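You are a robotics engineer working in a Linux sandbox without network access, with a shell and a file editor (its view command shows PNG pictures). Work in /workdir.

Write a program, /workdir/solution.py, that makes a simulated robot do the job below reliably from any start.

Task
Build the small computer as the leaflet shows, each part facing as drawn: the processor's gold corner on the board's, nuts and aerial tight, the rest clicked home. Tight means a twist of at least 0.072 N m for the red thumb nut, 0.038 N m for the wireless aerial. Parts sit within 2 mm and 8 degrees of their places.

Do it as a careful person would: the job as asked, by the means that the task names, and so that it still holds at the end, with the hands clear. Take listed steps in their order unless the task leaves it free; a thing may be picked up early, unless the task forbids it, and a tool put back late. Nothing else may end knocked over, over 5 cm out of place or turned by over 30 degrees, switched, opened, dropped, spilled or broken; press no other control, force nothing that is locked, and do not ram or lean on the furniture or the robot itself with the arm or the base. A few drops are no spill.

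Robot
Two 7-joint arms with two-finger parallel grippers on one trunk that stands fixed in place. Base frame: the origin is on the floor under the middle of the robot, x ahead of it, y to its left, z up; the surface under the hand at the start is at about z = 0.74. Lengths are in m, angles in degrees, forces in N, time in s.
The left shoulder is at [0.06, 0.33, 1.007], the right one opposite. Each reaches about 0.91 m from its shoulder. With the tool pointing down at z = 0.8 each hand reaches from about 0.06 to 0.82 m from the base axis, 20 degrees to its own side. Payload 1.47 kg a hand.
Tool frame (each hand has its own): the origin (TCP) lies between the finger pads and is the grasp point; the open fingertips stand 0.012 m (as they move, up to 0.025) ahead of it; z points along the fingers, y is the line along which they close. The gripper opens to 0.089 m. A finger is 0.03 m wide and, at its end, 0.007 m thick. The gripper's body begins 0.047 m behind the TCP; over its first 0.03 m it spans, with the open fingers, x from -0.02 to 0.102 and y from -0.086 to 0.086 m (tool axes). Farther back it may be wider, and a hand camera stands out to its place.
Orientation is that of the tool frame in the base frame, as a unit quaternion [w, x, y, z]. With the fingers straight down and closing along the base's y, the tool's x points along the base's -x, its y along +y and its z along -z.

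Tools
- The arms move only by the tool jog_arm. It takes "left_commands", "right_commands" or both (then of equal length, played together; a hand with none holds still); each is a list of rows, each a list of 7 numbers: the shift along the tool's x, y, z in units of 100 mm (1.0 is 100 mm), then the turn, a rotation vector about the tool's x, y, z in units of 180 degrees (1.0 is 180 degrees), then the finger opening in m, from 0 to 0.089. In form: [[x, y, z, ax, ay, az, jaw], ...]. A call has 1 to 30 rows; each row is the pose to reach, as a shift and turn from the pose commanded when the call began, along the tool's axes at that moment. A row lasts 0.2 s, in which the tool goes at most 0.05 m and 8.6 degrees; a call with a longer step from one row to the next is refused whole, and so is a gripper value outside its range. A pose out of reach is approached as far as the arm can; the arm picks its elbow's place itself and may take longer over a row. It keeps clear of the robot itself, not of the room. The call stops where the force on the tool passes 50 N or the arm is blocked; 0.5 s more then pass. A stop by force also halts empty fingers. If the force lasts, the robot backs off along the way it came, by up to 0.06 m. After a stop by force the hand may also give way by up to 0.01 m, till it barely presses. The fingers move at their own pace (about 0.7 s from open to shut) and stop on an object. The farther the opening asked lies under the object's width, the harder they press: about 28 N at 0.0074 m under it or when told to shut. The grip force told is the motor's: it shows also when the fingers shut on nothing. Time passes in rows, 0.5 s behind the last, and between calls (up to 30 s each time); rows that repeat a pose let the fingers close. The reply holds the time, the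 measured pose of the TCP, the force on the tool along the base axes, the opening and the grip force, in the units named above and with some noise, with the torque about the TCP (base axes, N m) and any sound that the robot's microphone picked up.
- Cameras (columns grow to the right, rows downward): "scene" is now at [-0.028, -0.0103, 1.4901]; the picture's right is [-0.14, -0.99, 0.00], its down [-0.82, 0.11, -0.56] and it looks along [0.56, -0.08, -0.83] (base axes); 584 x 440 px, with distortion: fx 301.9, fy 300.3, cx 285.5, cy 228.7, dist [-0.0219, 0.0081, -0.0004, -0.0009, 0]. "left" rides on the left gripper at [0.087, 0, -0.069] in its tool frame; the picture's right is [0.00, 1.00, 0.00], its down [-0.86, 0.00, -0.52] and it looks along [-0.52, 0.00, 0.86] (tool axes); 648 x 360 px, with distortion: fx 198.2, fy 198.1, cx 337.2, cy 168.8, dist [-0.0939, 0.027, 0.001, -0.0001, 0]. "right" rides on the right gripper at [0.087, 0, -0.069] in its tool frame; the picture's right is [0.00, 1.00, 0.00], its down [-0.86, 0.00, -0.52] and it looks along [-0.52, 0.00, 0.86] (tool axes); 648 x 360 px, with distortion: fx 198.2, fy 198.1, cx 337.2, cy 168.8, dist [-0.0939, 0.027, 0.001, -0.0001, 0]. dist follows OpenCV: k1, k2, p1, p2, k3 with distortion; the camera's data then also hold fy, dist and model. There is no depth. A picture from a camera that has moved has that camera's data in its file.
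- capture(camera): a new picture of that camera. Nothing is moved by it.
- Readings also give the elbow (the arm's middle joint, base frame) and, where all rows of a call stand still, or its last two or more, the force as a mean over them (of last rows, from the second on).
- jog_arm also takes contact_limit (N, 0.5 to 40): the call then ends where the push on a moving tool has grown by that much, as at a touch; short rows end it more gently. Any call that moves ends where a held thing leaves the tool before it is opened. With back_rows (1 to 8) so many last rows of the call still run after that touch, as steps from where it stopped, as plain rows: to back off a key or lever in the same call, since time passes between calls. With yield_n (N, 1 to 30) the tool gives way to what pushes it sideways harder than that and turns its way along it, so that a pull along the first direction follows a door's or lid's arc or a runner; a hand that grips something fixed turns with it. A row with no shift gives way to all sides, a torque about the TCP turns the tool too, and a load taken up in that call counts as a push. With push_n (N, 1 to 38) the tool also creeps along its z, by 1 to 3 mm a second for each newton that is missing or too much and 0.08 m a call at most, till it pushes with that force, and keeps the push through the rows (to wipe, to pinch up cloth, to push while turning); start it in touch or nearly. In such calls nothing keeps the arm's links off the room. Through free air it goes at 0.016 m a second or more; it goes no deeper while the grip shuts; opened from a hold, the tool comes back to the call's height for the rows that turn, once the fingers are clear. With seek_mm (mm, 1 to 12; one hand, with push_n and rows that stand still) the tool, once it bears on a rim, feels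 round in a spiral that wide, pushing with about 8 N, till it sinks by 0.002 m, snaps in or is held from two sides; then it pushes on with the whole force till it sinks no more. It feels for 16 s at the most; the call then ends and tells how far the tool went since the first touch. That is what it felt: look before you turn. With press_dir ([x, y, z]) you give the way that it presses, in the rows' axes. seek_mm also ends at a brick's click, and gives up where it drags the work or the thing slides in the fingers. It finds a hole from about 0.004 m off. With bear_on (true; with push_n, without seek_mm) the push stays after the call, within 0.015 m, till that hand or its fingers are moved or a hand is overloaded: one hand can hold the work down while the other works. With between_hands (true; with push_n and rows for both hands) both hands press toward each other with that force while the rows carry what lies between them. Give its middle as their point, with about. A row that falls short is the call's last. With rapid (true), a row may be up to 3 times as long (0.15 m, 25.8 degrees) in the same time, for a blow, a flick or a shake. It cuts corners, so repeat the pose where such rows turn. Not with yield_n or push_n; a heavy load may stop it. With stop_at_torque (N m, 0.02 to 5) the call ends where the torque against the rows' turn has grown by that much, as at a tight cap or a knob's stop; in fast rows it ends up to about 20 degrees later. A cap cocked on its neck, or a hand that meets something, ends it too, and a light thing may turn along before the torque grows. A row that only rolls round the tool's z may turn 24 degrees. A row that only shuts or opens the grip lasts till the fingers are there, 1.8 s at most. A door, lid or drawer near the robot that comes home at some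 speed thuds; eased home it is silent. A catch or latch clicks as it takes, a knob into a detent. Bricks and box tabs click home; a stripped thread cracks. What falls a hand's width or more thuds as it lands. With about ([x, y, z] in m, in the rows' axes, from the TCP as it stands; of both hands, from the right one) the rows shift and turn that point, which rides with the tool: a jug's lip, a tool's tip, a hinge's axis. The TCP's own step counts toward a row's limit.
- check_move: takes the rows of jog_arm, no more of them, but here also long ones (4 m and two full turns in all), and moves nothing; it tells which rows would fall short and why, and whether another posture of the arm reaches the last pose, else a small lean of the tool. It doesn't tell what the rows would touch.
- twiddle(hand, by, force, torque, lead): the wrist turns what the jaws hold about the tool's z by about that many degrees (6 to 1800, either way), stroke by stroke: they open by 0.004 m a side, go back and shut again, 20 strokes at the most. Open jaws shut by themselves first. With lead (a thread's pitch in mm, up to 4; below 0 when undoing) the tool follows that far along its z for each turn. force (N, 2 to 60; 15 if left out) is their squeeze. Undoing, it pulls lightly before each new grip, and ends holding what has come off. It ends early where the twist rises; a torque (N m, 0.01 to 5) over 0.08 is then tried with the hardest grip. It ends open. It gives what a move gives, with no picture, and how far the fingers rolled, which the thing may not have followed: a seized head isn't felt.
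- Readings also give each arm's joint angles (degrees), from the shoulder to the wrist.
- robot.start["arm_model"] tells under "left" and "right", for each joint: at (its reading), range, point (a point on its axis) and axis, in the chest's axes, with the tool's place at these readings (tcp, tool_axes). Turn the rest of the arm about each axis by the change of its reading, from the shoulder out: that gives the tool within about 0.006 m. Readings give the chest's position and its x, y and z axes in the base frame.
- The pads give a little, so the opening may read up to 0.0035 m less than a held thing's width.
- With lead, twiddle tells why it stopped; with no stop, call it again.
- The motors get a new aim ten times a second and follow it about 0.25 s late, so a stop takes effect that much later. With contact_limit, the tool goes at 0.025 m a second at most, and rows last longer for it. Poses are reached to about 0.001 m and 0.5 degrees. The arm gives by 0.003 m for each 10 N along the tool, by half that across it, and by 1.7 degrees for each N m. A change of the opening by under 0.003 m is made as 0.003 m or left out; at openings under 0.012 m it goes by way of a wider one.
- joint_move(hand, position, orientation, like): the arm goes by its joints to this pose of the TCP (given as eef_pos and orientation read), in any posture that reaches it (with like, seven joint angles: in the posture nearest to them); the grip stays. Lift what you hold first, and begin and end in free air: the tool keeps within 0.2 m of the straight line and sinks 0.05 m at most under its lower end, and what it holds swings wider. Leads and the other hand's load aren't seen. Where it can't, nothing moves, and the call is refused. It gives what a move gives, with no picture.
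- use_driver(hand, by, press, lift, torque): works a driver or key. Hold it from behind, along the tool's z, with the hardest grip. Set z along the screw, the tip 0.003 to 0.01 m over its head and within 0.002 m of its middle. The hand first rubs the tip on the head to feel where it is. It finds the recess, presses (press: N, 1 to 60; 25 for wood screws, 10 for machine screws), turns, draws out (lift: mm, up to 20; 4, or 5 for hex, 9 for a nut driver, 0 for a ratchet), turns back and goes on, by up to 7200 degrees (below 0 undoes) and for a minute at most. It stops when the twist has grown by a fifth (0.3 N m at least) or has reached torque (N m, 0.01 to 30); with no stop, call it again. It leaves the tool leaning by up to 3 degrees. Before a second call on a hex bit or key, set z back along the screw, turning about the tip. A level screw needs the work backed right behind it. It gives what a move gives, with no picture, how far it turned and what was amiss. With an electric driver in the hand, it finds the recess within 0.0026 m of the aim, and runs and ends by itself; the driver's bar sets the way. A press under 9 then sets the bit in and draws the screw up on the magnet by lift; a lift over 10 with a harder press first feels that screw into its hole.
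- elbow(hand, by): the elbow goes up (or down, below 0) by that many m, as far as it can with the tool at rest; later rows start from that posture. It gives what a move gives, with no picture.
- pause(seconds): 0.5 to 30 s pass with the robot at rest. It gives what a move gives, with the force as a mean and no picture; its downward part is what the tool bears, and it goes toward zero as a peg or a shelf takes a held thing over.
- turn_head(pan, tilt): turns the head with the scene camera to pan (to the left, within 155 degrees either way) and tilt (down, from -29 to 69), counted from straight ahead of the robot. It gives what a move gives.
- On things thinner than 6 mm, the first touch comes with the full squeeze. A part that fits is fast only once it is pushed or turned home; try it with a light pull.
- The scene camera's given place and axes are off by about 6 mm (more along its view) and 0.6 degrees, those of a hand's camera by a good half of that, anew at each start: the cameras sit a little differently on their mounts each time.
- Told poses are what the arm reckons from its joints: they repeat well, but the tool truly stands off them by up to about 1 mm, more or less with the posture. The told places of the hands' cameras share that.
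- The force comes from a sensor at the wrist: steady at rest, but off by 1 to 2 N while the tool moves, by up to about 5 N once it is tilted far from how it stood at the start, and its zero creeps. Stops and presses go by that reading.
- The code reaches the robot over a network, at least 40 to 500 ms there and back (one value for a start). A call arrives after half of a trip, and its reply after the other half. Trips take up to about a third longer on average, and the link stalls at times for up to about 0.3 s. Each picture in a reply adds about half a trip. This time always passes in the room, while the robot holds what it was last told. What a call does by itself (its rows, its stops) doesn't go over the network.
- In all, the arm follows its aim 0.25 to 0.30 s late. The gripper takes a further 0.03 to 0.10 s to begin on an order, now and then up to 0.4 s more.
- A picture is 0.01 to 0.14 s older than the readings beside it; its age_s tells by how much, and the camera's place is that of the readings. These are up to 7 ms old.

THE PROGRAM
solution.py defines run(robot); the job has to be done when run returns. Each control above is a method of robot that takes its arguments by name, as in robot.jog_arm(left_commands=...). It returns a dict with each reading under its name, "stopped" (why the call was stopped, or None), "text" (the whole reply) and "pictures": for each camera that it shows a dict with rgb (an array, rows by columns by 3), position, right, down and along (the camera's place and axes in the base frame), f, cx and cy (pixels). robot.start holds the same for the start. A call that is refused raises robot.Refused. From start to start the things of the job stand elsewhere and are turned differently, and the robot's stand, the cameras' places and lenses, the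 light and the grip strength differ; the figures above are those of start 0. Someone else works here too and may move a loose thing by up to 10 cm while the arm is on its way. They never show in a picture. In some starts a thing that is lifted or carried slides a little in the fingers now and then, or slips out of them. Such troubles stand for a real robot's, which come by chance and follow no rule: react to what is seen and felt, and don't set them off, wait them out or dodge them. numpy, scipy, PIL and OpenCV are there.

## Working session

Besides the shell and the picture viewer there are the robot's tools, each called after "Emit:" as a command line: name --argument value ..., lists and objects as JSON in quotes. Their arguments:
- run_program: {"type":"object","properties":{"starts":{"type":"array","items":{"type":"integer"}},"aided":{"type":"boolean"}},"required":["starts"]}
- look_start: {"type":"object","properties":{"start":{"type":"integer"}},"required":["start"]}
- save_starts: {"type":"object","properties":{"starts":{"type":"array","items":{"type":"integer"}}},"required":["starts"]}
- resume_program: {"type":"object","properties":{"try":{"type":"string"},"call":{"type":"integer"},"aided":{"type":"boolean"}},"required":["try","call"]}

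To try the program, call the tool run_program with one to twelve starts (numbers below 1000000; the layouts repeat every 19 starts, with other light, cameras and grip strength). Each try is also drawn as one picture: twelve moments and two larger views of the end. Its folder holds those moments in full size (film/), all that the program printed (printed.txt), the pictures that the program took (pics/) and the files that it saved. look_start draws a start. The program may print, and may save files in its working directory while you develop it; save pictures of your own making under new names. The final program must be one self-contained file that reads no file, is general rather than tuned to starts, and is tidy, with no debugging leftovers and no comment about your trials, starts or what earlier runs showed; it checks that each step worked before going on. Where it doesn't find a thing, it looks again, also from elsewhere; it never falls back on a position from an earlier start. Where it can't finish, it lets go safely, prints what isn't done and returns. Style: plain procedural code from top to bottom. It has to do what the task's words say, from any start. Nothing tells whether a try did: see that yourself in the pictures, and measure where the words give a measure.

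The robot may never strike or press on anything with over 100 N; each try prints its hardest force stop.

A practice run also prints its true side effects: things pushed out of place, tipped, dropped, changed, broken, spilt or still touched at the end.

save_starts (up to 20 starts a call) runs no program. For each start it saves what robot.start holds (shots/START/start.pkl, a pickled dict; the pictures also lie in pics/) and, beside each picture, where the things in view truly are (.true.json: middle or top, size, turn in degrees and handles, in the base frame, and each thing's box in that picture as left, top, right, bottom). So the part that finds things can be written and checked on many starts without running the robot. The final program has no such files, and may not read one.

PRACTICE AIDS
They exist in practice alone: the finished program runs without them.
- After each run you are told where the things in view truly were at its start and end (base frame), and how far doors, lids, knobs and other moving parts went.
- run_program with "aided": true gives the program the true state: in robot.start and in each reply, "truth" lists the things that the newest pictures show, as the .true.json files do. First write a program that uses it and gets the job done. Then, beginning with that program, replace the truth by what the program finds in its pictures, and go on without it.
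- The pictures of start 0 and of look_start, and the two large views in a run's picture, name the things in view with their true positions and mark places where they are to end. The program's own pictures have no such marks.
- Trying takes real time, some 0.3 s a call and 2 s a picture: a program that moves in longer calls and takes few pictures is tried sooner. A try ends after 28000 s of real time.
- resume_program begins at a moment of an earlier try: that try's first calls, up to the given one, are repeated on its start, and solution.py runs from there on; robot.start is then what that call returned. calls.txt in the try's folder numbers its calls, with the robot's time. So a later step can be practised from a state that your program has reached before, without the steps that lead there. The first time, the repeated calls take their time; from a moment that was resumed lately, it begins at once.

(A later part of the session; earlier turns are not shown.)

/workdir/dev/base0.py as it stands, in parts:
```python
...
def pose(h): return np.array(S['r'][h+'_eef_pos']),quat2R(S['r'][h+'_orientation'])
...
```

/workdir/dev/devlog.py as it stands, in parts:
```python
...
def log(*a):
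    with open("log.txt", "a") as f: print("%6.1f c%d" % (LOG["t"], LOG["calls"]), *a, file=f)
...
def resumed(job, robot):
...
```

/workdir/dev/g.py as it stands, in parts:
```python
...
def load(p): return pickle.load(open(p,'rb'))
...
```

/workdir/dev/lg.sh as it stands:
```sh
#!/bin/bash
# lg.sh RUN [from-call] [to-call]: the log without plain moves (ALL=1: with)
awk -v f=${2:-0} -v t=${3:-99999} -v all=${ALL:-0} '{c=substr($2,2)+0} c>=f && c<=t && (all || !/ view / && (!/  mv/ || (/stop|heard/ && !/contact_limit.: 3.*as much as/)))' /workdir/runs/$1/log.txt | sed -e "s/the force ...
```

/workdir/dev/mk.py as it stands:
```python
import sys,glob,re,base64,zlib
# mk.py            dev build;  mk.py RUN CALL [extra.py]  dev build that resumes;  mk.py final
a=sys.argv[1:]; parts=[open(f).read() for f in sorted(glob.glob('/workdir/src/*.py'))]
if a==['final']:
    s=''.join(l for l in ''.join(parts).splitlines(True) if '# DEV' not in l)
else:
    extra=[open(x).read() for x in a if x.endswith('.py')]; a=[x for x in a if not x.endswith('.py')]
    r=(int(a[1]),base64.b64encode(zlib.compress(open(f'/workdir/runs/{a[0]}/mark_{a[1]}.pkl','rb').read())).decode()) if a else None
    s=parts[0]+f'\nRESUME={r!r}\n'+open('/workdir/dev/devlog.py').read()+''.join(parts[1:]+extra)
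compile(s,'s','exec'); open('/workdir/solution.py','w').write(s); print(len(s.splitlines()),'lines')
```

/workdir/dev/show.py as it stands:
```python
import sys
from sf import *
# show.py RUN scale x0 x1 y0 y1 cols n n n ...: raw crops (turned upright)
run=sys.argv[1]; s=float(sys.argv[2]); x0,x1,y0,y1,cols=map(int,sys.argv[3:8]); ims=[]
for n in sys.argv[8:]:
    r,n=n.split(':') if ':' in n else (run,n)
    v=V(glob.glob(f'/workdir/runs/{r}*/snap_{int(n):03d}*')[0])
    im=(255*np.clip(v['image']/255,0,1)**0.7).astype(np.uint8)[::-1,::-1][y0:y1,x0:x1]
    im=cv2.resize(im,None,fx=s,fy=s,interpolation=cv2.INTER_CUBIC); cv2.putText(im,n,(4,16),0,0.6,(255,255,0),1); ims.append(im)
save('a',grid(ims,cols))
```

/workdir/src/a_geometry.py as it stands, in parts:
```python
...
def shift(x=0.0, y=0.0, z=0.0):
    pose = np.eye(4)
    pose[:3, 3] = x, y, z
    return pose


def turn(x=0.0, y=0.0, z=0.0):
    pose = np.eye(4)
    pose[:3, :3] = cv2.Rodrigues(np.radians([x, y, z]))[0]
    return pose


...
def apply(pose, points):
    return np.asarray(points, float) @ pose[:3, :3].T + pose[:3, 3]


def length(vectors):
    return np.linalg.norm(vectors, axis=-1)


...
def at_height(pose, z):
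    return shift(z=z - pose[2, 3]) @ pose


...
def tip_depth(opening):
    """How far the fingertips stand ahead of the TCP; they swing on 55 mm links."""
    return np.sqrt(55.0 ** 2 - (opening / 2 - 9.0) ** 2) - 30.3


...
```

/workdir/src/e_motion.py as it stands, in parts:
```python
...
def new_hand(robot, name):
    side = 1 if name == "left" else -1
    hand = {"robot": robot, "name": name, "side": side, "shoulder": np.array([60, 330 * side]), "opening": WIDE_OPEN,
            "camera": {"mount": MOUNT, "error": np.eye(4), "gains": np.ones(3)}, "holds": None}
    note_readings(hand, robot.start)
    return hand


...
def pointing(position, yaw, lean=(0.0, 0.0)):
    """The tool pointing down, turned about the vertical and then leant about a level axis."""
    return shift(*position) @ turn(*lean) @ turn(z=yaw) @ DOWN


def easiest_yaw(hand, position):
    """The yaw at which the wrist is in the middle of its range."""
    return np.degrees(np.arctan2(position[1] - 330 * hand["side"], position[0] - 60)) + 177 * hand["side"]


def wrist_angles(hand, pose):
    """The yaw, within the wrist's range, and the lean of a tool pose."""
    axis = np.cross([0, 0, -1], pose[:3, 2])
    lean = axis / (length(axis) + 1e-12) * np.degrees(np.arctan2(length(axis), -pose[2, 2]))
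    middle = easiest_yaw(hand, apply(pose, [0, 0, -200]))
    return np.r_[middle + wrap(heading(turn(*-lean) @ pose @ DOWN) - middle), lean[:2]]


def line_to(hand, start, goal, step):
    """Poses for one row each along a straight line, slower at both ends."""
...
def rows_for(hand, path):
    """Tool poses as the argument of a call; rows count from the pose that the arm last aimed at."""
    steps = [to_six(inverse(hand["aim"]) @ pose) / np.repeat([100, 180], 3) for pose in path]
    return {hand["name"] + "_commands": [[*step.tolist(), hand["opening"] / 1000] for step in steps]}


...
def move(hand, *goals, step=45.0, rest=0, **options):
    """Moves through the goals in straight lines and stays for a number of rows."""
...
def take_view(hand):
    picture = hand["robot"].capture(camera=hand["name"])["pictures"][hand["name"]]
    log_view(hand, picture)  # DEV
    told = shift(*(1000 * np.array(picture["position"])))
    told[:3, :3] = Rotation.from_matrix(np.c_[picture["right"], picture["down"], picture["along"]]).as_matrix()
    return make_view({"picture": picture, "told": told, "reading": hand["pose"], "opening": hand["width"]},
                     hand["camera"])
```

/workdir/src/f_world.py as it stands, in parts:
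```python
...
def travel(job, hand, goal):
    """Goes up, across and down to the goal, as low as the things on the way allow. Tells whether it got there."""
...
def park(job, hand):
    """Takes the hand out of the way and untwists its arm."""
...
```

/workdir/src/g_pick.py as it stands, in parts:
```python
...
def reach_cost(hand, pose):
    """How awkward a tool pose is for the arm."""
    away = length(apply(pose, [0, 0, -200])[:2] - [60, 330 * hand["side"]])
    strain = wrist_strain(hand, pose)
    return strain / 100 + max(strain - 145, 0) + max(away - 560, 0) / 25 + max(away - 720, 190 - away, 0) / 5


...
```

```bash
cd /workdir && for r in 5 6 7; do grep -B4 LOST runs/021_start$r/log.txt | cut -c1-200 | sed 's/  */ /g'; done; grep -B3 LOST runs/022_start*/log.txt | cut -c1-220 | sed 's/  */ /g' | head -30; python3 -c "
import pickle
d=pickle.load(open('shots/0/start.pkl','rb'))
m=d['arm_model']['left']
print(m)"; cat dev/reach.py; python3 - <<EOF
import json
print(json.load(open('/workdir/shots/0/pics/000_scene.true.json'))[:1] if isinstance(json.load(open('/workdir/shots/0/pics/000_scene.true.json')),list) else '')
EOF
```

```text
 150.3 c72 mv l [333.4 304.7 767. ] err [ 0.31 -0.08 -0.55 0. 0. 0.06] F [-0.39 0.1 -0.2 ] w 24.0 {'contact_limit': 5} 
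 151.5 c73 mv l [333.5 304.7 767.2] err [ 0.1 -0.02 -0.41 0. 0. 0.04] F [-0.34 -0.12 0.1 ] w 12.8 
 151.5 c73 closed spacer 3 12.8 13 [-0.31 0.08 0.55 -0. -0. -0.06] [-0.34 -0.12 0.1 ]
 153.1 c74 mv l [333.5 304.7 797.2] err [-0.6 0.06 -0.11 -0.01 -0.11 0.04] F [ 0.03 0.1 -0.3 ] w 0.0 {'stopped': 'in row 4 (left hand): the held thing left the tool'}
 153.1 c74 LOST spacer 3
1083.0 c233 closed processor 37.400000000000006 37.6 [-0.11 -0.25 0.14 0. -0.17 0.15] [-0. 0.6 -0.5]
1084.4 c234 mv l [ 321.7 -154.8 806.6] err [-0.03 -0. -0.2 0.16 -0.2 -0.11] F [-0.1 0.4 0.3] w 37.4 
1089.6 c235 mv l [458.7 -24.6 843.9] err [ 0.53 0.75 0.1 -0. -0.12 -0.02] F [-0.23 -0.44 0.2 ] w 37.4 
1090.9 c236 mv l [488.8 4. 843.9] err [-5.5 -7.48 -0.22 0.15 -0.2 7.32] F [-0.11 -0.3 -0.2 ] w 25.2 {'stopped': 'in row 4 (left hand): the held thing left the tool'}
1090.9 c236 LOST processor
{'at': [61.46, -27.67, -23.35, 120.58, -10.64, 85.23, -138.6], 'range': [[-175.0, 175.0], [-116.0, 118.0], [-175.0, 175.0], [-3.0, 181.0], [-175.0, 175.0], [-95.0, 178.0], [-175.0, 175.0]], 'point': [[0.06, 0.33, 0.0], [0.06, 0.33, 0.0], [-0.005, 0.4495, 0.2595], [0.0337, 0.422, 0.2819], [0.3038, 0.2026, 0.3292], [0.3038, 0.2026, 0.3292], [0.3607, 0.1523, 0.2321]], 'axis': [[0.0, 0.0, -1.0], [0.8785, 0.4777, 0.0], [0.2218, -0.4079, -0.8856], [0.6389, 0.7469, -0.184], [-0.747, 0.6596, 0.0835], [0.6619, 0.7496, 0.0], [0.0003, -0.0003, 1.0]], 'slides': [False, False, False, False, False, False, False], 'tcp': [0.3607, 0.1524, 0.0823], 'tool_axes': [[-1.0, 0.0007, 0.0003], [0.0007, 1.0, 0.0003], [-0.0003, 0.0003, -1.0]]}
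import pickle,numpy as np
from scipy.spatial.transform import Rotation as R
np.set_printoptions(suppress=True,precision=1,linewidth=200)
m=pickle.load(open('/workdir/shots/0/start.pkl','rb'))['arm_model']['left']
def fk(q):
    P=1000*np.array(m['point']+[m['tcp']]); A=np.array(m['axis']); T=np.array(m['tool_axes']).T
    for i in range(7):
        r=R.from_rotvec(A[i]*np.radians(q[i]-m['at'][i])); P[i+1:]=P[i]+r.apply(P[i+1:]-P[i]); T=r.as_matrix()@T
        if i<6: A[i+1:]=r.apply(A[i+1:])
    return P,A,T
P,A,T=fk([0]*7); print(P,A,T,sep='\n')
for j4 in (0,10,20,30,45,60,90,120,150,160,170,175,181):
    P,A,T=fk([0,0,0,j4,0,0,0]); print(j4,np.linalg.norm(P[5]-P[0]).round(), np.degrees(np.arccos(abs(A[4]@(P[5]-P[0]))/np.linalg.norm(P[5]-P[0]))).round())
```

```bash
cd /workdir && cat > dev/x4.py <<'EOF'


def run(robot):
    job = {"hands": [new_hand(robot, "left"), new_hand(robot, "right")], "poses": {}, "rides on": {}, "last seen": {}}
    job = resumed(job, robot)
    L, R = job["hands"]
    park(job, R); park(job, L)
    def chk(hand, goal, tag):
        path = []
        goals = (at_height(hand["aim"], 1000), at_height(goal, 1000), goal)
        for start, g in zip((hand["aim"], *goals), goals):
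            line = line_to(hand, start, g, 45); path += line[::-1 - len(line) * len(goals) // 28][::-1]
        try:
            t = time.time(); r = hand["robot"].check_move(**rows_for(hand, path)); log(tag, len(path), "%.1fs" % (time.time() - t), {k: v for k, v in r.items() if k not in ("text", "truth") and v})
        except robot.Refused as e: log(tag, "refused", e)
    p = np.array([211, 400, 765.]); out = (p[:2] - [60, 330]) / length(p[:2] - [60, 330]); ax = np.array([-out[1], out[0]])
    for lean in (0, 5, 10, 20, 45): chk(L, pointing(p, easiest_yaw(L, p), ax * lean), "near %d" % lean)
    p = np.array([180, 330, 765.])
    for lean in (10, 20, 30): chk(L, pointing(p, easiest_yaw(L, p), (0, lean)), "nearest %d" % lean)
    for p in ([350, 300, 765], [600, 100, 765]):
        for az in range(0, 360, 90):
            chk(L, pointing(p, easiest_yaw(L, p), 60 * np.array([np.cos(np.radians(az)), np.sin(np.radians(az))])), "%s lean60 az %d" % (p, az))
    for x in (750, 780, 810): chk(L, pointing([x, 330, 765], 180), "far %d" % x)
    for yaw in (90, 180, 270): chk(L, pointing([430, 30, 940], yaw, (-90, 0)), "level %d" % yaw); chk(R, pointing([430, -30, 940], -yaw, (90, 0)), "level R %d" % yaw)
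    L["opening"] = 16; R["opening"] = 26
    for yl, yr in ((135, -225),):
        travel(job, L, pointing([430, tip_depth(16), 940], yl, (-90, 0))); log(L["joints"])
        travel(job, R, pointing([430, -tip_depth(26) - 22, 940], yr + 90, (90, 0))); log(R["joints"])
        take_view(L); take_view(R)
        move(R, R["aim"] @ shift(z=26), step=3, contact_limit=4); move(R, R["aim"] @ shift(z=-70))
    park(job, R)
    g = pointing([430, 0, 870], 90, (-45, 0)); travel(job, L, g); log(L["joints"])
    t = g @ shift(-15 if g[1, 0] > 0 else 15, 0, tip_depth(16) - 5) @ turn(y=90 if g[1, 0] > 0 else -90) @ turn(z=90) @ shift(z=-tip_depth(26) - 22)
    t = min((t, t @ turn(z=180)), key=lambda t: reach_cost(R, t))
    travel(job, R, t); log(R["joints"]); take_view(L); take_view(R)
    move(R, R["aim"] @ shift(z=26), step=3, contact_limit=4); move(R, R["aim"] @ shift(z=-70))
    park(job, R); park(job, L)
EOF
python3 dev/mk.py dev/x4.py; python3 dev/reach.py
```

```text
1459 lines
[[ 60.  330.    0. ]
 [ 60.  330.    0. ]
 [ 60.  330.  293. ]
 [112.5 330.  293. ]
 [ 35.1 330.  635.6]
 [ 35.1 330.  635.6]
 [-40.9 330.  732.6]
 [-40.8 329.9 882.4]]
[[ 0.  0. -1.]
 [ 0.  1.  0.]
 [-0. -0. -1.]
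 [ 0.  1. -0.]
 [-0.  0. -1.]
 [ 0.  1.  0.]
 [-0.  0. -1.]]
[[-1. -0.  0.]
 [ 0. -1. -0.]
 [ 0. -0.  1.]]
0 636.0 2.0
10 645.0 7.0
20 649.0 11.0
30 648.0 16.0
45 637.0 23.0
60 615.0 30.0
90 542.0 43.0
120 431.0 56.0
150 293.0 67.0
160 243.0 69.0
170 191.0 71.0
175 165.0 70.0
181 134.0 69.0
```

Emit:
run_program --starts '[1]' --aided true

```text
start 1: the program ran to its end; ended at 50 s after 44 calls; force stops 0; side effects: none; picture: runs/023_start1/film.png
truly, at the start (base frame, m): open computer frame middle [0.422, 0.055, 0.757], turned -8.0 degrees; blue mainboard middle [0.432, 0.33, 0.781], turned -90.0 degrees; new processor middle [0.272, -0.105, 0.756], turned -90.0 degrees; black spacer middle [0.482, 0.201, 0.747], turned 69.0 degrees; black spacer middle [0.266, 0.198, 0.747], turned 71.0 degrees; black spacer middle [0.31, 0.472, 0.747], turned -108.0 degrees; black spacer middle [0.309, 0.237, 0.747], turned -13.0 degrees; red thumb nut middle [0.229, 0.134, 0.746], turned -45.0 degrees; red thumb nut middle [0.202, 0.013, 0.746], turned -127.0 degrees; red thumb nut middle [0.243, 0.326, 0.746], turned -36.0 degrees; red thumb nut middle [0.211, 0.4, 0.746], turned 8.0 degrees; short memory module middle [0.363, -0.135, 0.761], turned -90.0 degrees; short memory module middle [0.409, -0.135, 0.761], turned -90.0 degrees; finned heat sink middle [0.45, -0.404, 0.757], turned 113.0 degrees; small cooling fan middle [0.28, -0.387, 0.747], turned -3.0 degrees; yellow power module middle [0.475, -0.115, 0.764], turned -90.0 degrees
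truly, at the end (base frame, m): open computer frame middle [0.422, 0.055, 0.757], turned -8.0 degrees; blue mainboard middle [0.432, 0.33, 0.781], turned -90.0 degrees; new processor middle [0.272, -0.105, 0.756], turned -90.0 degrees; black spacer middle [0.266, 0.198, 0.747], turned 71.0 degrees; black spacer middle [0.31, 0.472, 0.747], turned -108.0 degrees; black spacer middle [0.309, 0.237, 0.747], turned -13.0 degrees; red thumb nut middle [0.229, 0.134, 0.746], turned -45.0 degrees; red thumb nut middle [0.202, 0.013, 0.746], turned -127.0 degrees; red thumb nut middle [0.243, 0.326, 0.746], turned -36.0 degrees; red thumb nut middle [0.211, 0.4, 0.746], turned 8.0 degrees; short memory module middle [0.363, -0.135, 0.761], turned -90.0 degrees; short memory module middle [0.409, -0.135, 0.761], turned -90.0 degrees; finned heat sink middle [0.45, -0.404, 0.757], turned 113.0 degrees; small cooling fan middle [0.28, -0.387, 0.747], turned -3.0 degrees; yellow power module middle [0.475, -0.115, 0.764], turned -90.0 degrees; red graphics card middle [0.302, -0.261, 0.749], turned 170.0 degrees
```

```bash
cd /workdir && ALL=1 W=420 dev/lg.sh 023_start1; grep -A1 check_move runs/023_start1/texts.txt | head -4 | cut -c1-600
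```

```text
c1 mv r [323.5 -440.7 1059.3] err [-0.3 0.3 -0.6 0.2 0.1 -0.1] F [-0.1 -0.3 0.1] w 88.8 
c2 mv r [300. -500. 1060.] err [-0.2 0.5 0.2 0.1 0.1 -0.2] F [0.3 0.1 0.2] w 88.8 
c3 mv l [326.2 432.4 1050.7] err [-0.2 0.3 0.0 -0.2 0.0 0.1] F [0.3 -0.5 0.3] w 88.8 
c4 mv l [300. 500. 1060.] err [-0.1 0. -0.1 0.3 0.2 0.1] F [0.5 -0.2 0.3] w 88.8 
c5 near 0 14 0.5s {left hand would fall short: row 13, 14 (row 13: joint 2, 4 at its end (1 is at the shoulder); short by 0.0 m and 0.0 degrees; another posture of the arm reaches the last pose)}
c6 near 5 14 0.3s {}
c7 near 10 15 0.1s {}
c8 near 20 15 0.1s {}
c9 near 45 18 0.1s {}
c10 nearest 10 16 0.3s {left hand would fall short: row 16 (row 16: joint 2, 4 at its end (1 is at the shoulder); short by 0.0 m and 0.0 degrees; another posture of the arm reaches the last pose)}
c11 nearest 20 16 0.1s {}
c12 nearest 30 16 0.1s {}
c13 [350, 300, 765] lean60 az 0 15 0.1s {}
c14 [350, 300, 765] lean60 az 90 15 0.1s {}
c15 [350, 300, 765] lean60 az 180 15 0.1s {}
c16 [350, 300, 765] lean60 az 270 15 0.2s {left hand would fall short: row 8, 9, 10, 11, 12, 13, 14, 15 (row 8: joint 2, 4 at its end (1 is at the shoulder); short by 0.0 m and 10.0 degrees; no clear posture reaches the last pose from here; it does with the tool turned by [7.0, -2.0, 13.0] degrees about the base axes)}
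c17 [600, 100, 765] lean60 az 0 17 0.4s {}
c18 [600, 100, 765] lean60 az 90 17 0.4s {left hand would fall short: row 9, 10, 11, 12, 13, 14, 15, 16, 17 (row 9: the arm is stretched; short by 0.0 m and 6.0 degrees; no clear posture reaches the last pose from here)}
c19 [600, 100, 765] lean60 az 180 17 0.1s {}
c20 [600, 100, 765] lean60 az 270 17 0.1s {}
c21 far 750 16 0.4s {left hand would fall short: row 9, 10 (row 9: the arm is stretched; short by 0.0 m and 0.0 degrees; another posture of the arm reaches the last pose)}
c22 far 780 17 0.4s {left hand would fall short: row 10, 11, 12, 13 (row 10: the arm is stretched; short by 0.0 m and 0.0 degrees; another posture of the arm reaches the last pose)}
c23 far 810 17 0.5s {left hand would fall short: row 9, 10, 11, 12, 13, 14, 15, 16, 17 (row 9: the arm is stretched; short by 0.0 m and 0.0 degrees; no clear posture reaches the last pose from here; it does with the tool turned by [21.0, -21.0, 0.0] degrees about the base axes)}
c24 level 90 15 0.1s {}
c25 level R 90 15 0.2s {}
c26 level 180 13 0.1s {}
c27 level R 180 13 0.1s {}
c28 level 270 15 0.1s {}
c29 level R 270 15 0.1s {}
c30 mv l [430. 24.7 940.] err [0.4 -0.7 -0.8 0.0 0.2 0.1] F [0.2 -0.6 0.2] w 15.7 
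c30 [28.3, 14.2, -19.1, 140.2, 101.1, 89.7, -108.3]
c31 mv r [430. -46.6 940.] err [0.1 1.4 -0.2 0.0 0.0 0.1] F [0.0 -0.0 0.5] w 25.6 
c31 [108.7, -71.3, -96.2, 144.4, 49.3, 26.3, -91.1]
c32 view 0 left
c33 view 1 right
c34 mv r [430.3 -20.7 939.7] err [0.1 1.6 -1.5 -0.1 -0.0 0.0] F [0.2 -0.2 -0.4] w 25.6 {contact_limit: 4} {stopped: in row 10 (right hand): contact (hand on the other arm)}
c35 mv r [431.5 -91.1 938.6] err [-0.5 -1.2 -1.2 -0.2 -0.0 0.0] F [0. -0. 0.6] w 25.6 
c36 mv r [300. -500. 1060.] err [-1.2 0.6 -0.8 -0.2 0. 0.1] F [-0.1 0.1 0.3] w 25.6 
c37 mv l [430. 0. 870.] err [-1.4 -0.9 -1.2 -0.1 -0.0 -0.1] F [-0.0 -0.4 0.2] w 15.7 
c37 [42.4, 6.1, -12.0, 135.5, 76.3, 40.1, -121.8]
c38 mv r [430. -57.4 899.6] err [-0.1 -0.3 -1.0 -0.2 0.2 0.0] F [0.1 -0.2 0.2] w 25.6 
c38 [53.2, -3.1, -30.4, 140.5, 65.6, 43.6, -27.8]
c39 view 2 left
c40 view 3 right
c41 mv r [430. -39.2 881.5] err [0.1 0.0 -1.0 -0.1 0.1 0.0] F [-0.3 0.5 -1.4] w 25.6 {contact_limit: 4} 
c42 mv r [429.9 -88.8 931.2] err [-0.0 -0.1 -0.5 -0.1 0.1 0.1] F [0.5 -0.2 -0.0] w 25.6 
c43 mv r [300. -500. 1060.] err [0.4 1.4 1.1 0.3 0.2 0.] F [0.2 -0.2 0.2] w 25.6 
c44 mv l [300. 500. 1060.] err [-1.8 -0.7 0.1 -0. 0. -0.] F [0.4 0. 0.2] w 15.7 
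c5 check_move left hand would fall short: row 13, 14 (row 13: joint 2, 4 at its end (1 is at the shoulder); short by 0.011 m and 0.0 degrees; another posture of the arm reaches the last pose)
c6 check_move every row is in reach
c7 check_move every row is in reach
c8 check_move every row is in reach
```

```bash
cd /workdir/dev && python3 show.py 023_start1 2.2 170 460 40 280 2 0 1 2 3
```

```text
(no output)
```

View /workdir/pics/a.png

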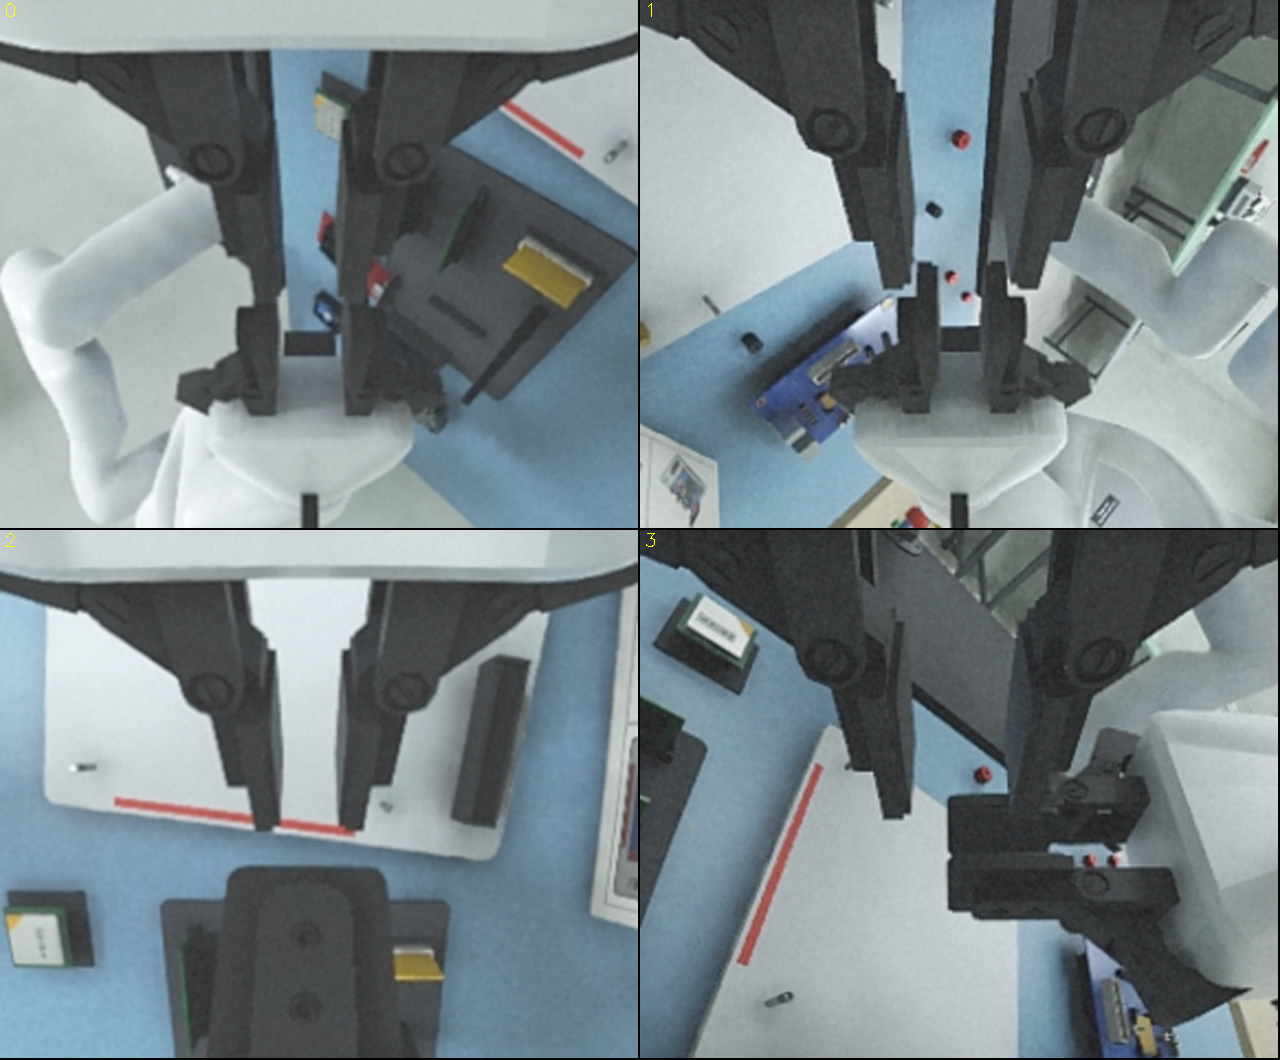

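```bash
cd /workdir/dev && cat closes.py; for r in 9 10 11 12 13 14; do echo $r $(ls ../runs/022_start$r | grep -E "close_(drive|fan|nut_3|aerial)" | sed 's/snap_//; s/.pkl//; s/close_//' | tr '\n' ' '); done; for r in 10 11 12 13; do echo $r $(ls ../runs/022_start$r | grep -E "wide_(drive|fan)" | sed 's/snap_//; s/.pkl//' | tr '\n' ' '); done
```

```text
import sys,glob,pickle,numpy as np,cv2,itertools
ims=[]
for r in sys.argv[1:]:
    fs=sorted(glob.glob(f'/workdir/runs/{r}/snap_*_close_*'))
    for k,g in itertools.groupby(fs,lambda f:f.split('close_')[1]):
        g=list(g)
        if 'nut' in k and len(ims)%2: continue
        d=pickle.load(open(g[1],'rb')); im=cv2.resize(d['rgb'][110:290,240:430],None,fx=1.4,fy=1.4,interpolation=cv2.INTER_CUBIC)
        cv2.putText(im,r[-2:]+' '+g[1].split('snap_')[1][:3]+k[:6],(2,12),0,0.45,(255,255,0)); ims.append(im)
ims=ims[:30]
while len(ims)%6: ims.append(0*ims[0])
cv2.imwrite('/workdir/pics/a.png',np.vstack([np.hstack(ims[i:i+6]) for i in range(0,len(ims),6)])[...,::-1])
9 062_nut_3 063_nut_3 064_nut_3 065_nut_3 099_fan 100_fan 101_fan 102_fan 151_drive 152_drive 153_drive 154_drive
10
11
12 063_nut_3 064_nut_3 065_nut_3 066_nut_3 103_fan 104_fan 105_fan 106_fan
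13 068_nut_3 069_nut_3 070_nut_3 071_nut_3 105_fan 106_fan 107_fan 108_fan
14 062_nut_3 063_nut_3 064_nut_3 065_nut_3 114_fan 115_fan 116_fan 117_fan
10 075_wide_fan 076_wide_fan 077_wide_fan 078_wide_fan 107_wide_drive 108_wide_drive 109_wide_drive 110_wide_drive
11 083_wide_fan 084_wide_fan 085_wide_fan 086_wide_fan 115_wide_drive 116_wide_drive 117_wide_drive 118_wide_drive
12 099_wide_fan 100_wide_fan 101_wide_fan 102_wide_fan 151_wide_drive 152_wide_drive 153_wide_drive 154_wide_drive
13 101_wide_fan 102_wide_fan 103_wide_fan 104_wide_fan 143_wide_drive 144_wide_drive 145_wide_drive 146_wide_drive
```

```bash
cd /workdir/dev && python3 show.py x 1.7 200 430 40 250 4 022_start9:151 022_start9:152 022_start9:153 022_start9:154 022_start12:103 022_start12:104 022_start12:105 022_start12:106 022_start13:68 022_start13:144 022_start10:108 022_start11:116
```

```text
(no output)
```

View /workdir/pics/a.png

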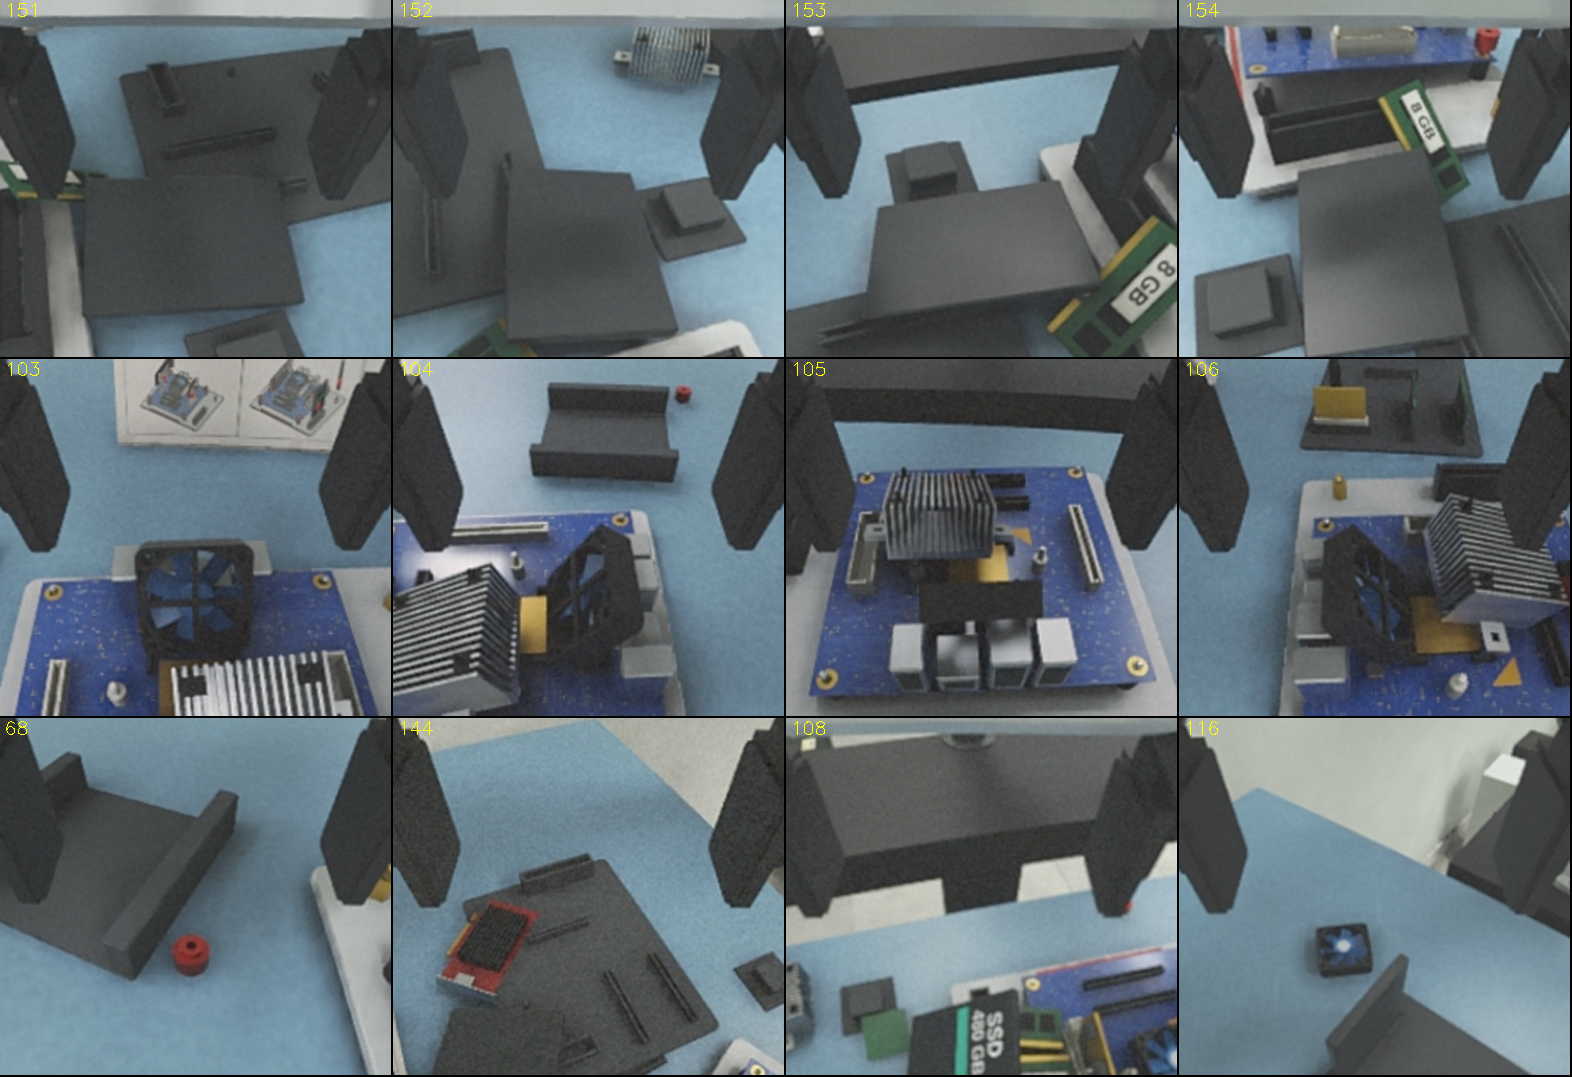

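```bash
cd /workdir/dev && cat > k1.py <<'EOF'
from sf import *
def unit(v): return v/(length(v)[...,None]+1e-12)
def across(v,axis): return unit(v-axis*(v@axis))
def arm_at(side, pose):
    shoulder=np.array([60,330*side,1007.]); back=apply(pose,[0,0,-247]); elbow=shoulder+[0,0,298]
    for _ in range(3):
        offset=across(elbow-back,pose[:3,2]); way=back+76*offset-shoulder
        stretch=length(way); along=np.clip((stretch**2+298**2-351**2)/(2*stretch),-298,298)
        elbow=shoulder+along*unit(way)+np.sqrt(298**2-along**2)*across(np.array([0,0,1.]),unit(way))
    return stretch, np.degrees(np.arctan2(offset@pose[:3,1],-offset@pose[:3,0])), np.degrees(np.arccos(unit(way+shoulder-elbow)@pose[:3,2]))
for f in sorted(glob.glob('../runs/023*/snap*'))+sorted(glob.glob('../runs/021_start[026]/snap*graph*'))+sorted(glob.glob('../runs/022_start9/snap*'))[:60:4]:
    d=load(f); side=1 if d['cam']=='left' else -1; h={'side':side}; j=d['read'][d['cam']+'_joint angles']
    print(d['cam'][0],d['pose'][:3,3].round(),wrist_angles(h,d['pose']).round(),round(wrist_angles(h,d['pose'])[0]-easiest_yaw(h,apply(d['pose'],[0,0,-200]))),np.round(arm_at(side,d['pose'])),np.round(j))
EOF
python3 k1.py
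```

```text
l [431.  26. 940.] [135. -90.  -0.] -26 [330.  99.  84.] [  28.   14.  -19.  140.  101.   90. -108.]
r [431. -47. 939.] [-135.   90.    0.] 29 [328. -98.  86.] [109. -71. -96. 144.  49.  26. -91.]
l [431.   2. 870.] [ 90. -45.   0.] -60 [348. 107.  43.] [  42.    6.  -12.  136.   76.   40. -122.]
r [430. -58. 901.] [-180.   45.   -0.] -23 [328. -17.  51.] [ 53.  -3. -30. 140.  66.  44. -28.]
r [ 658. -139.  796.] [-182.   -0.   -0.] -23 [553.  20.  65.] [ 58.  61. -61.  82.  55.  69.  -8.]
r [309. 166. 867.] [-90.  45.  -0.] 32 [370. -94.  20.] [ 104.   17.  -44.  129.  101.   29. -115.]
l [312. 232. 912.] [180. -44.   0.] -7 [222.  30.  79.] [-24. -34.  11. 162.  50.  74. -40.]
l [435.   2. 854.] [171.   0.   0.] 35 [434. -32.  60.] [ -4.  20.  48. 119. -20.  50.  46.]
l [433.   4. 874.] [171.  -0.  -0.] 35 [433. -32.  62.] [ -5.  16.  49. 119. -16.  50.  44.]
r [ 674. -298.  799.] [-172.    2.    0.] 3 [541.  -7.  64.] [ 20.  41. -22.  90.  21.  53. -18.]
r [ 308. -254.  865.] [-270.   44.   -0.] -79 [210.  50.  74.] [ 15. -29. -32. 167.  35.  55.  53.]
l [ 311. -184.  907.] [180. -44.  -0.] 59 [382. -12.  22.] [ 175.  -24. -109.  133.   32.   -0.   24.]
l [468.  56. 855.] [173.   0.   0.] 30 [428. -27.  60.] [144. -48. -99. 117. -53.  67.  63.]
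l [466.  60. 874.] [173.  -0.  -0.] 30 [427. -27.  62.] [142. -46. -96. 117. -51.  68.  62.]
r [ 346. -220.  801.] [-94.  -0.  -4.] 61 [219. -62.  39.] [ 93. -53. -79. 158. -70.  58. -16.]
r [308. -71. 870.] [-90.  44.   0.] 62 [ 212. -108.   42.] [ 96. -74. -92. 163. -72.  32. -21.]
l [313. -11. 909.] [180. -45.  -0.] 41 [259.   4.  35.] [-74.  34. 118. 160.  25.   6.  16.]
l [423. 220. 854.] [186.   0.  -0.] 26 [316. -23.  54.] [-116.   10.  132.  145.  -11.   42.   31.]
l [420. 221. 873.] [186.   0.  -0.] 26 [320. -23.  58.] [-114.   15.  131.  144.  -16.   46.   35.]
l [ 329.  360. 1051.] [ 90. -20.  -0.] -107 [358. 112. 101.] [ 10. -41. -23. 137.   5.  85. -98.]
r [ 330. -360. 1050.] [-90.  20.   0.] 107 [ 358. -112.  101.] [ 47. -61. -44. 136. -18.  88. -71.]
r [388. -24. 872.] [-14.  -0.   0.] 120 [ 389. -123.   60.] [ 145.  -20.  -99.  129.  -26.   51. -104.]
r [388. -24. 827.] [-254.    0.   -0.] -120 [377. 117.  52.] [107.  20. -65. 131.  27.  43.  98.]
l [382. -26. 902.] [189.   4. -25.] 69 [376. -82.  52.] [ 68.   1. -13. 132. -35.  41.  90.]
l [305.  73. 824.] [275.   0.   0.] 145 [ 287. -142.   49.] [ 48.  -7.  -1. 151.  -0.  36. 142.]
l [256. 228. 801.] [150.   0.  -0.] 1 [150.   2.  48.] [ 51. -37. -34. 176. -32.  40.  18.]
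l [301. 336. 939.] [313.   0.   0.] 135 [ 244. -132.   81.] [ -1. -47.  -1. 160.  -1.  68. 132.]
l [299. 310. 806.] [307.   0.  -0.] 135 [ 170. -132.   48.] [  5. -29.  -0. 174.  -1.  35. 132.]
l [380. 229. 834.] [180.   0.   0.] 21 [270. -18.  51.] [ 23. -12.  -6. 154.  -2.  38.  19.]
l [304. 120. 940.] [271.  -0.  -0.] 135 [ 303. -132.   72.] [ 16. -30.  23. 148.  13.  61. 121.]
l [246. 144. 807.] [-3.  0. -0.] -134 [193. 137.  46.] [  66.  -25.  -26.  169.  -19.   35. -124.]
l [422. 125. 800.] [90.  0.  0.] -57 [344.  60.  46.] [ 23.   7.   6. 140.  -2.  34. -59.]
l [423. 126. 940.] [282.   0.  -0.] 135 [ 384. -132.   70.] [  8.  -9.  21. 131.   4.  58. 129.]
l [422. 125. 816.] [13. -0.  0.] -135 [345. 138.  49.] [  -7.    6.   36.  139.   -6.   36. -134.]
```

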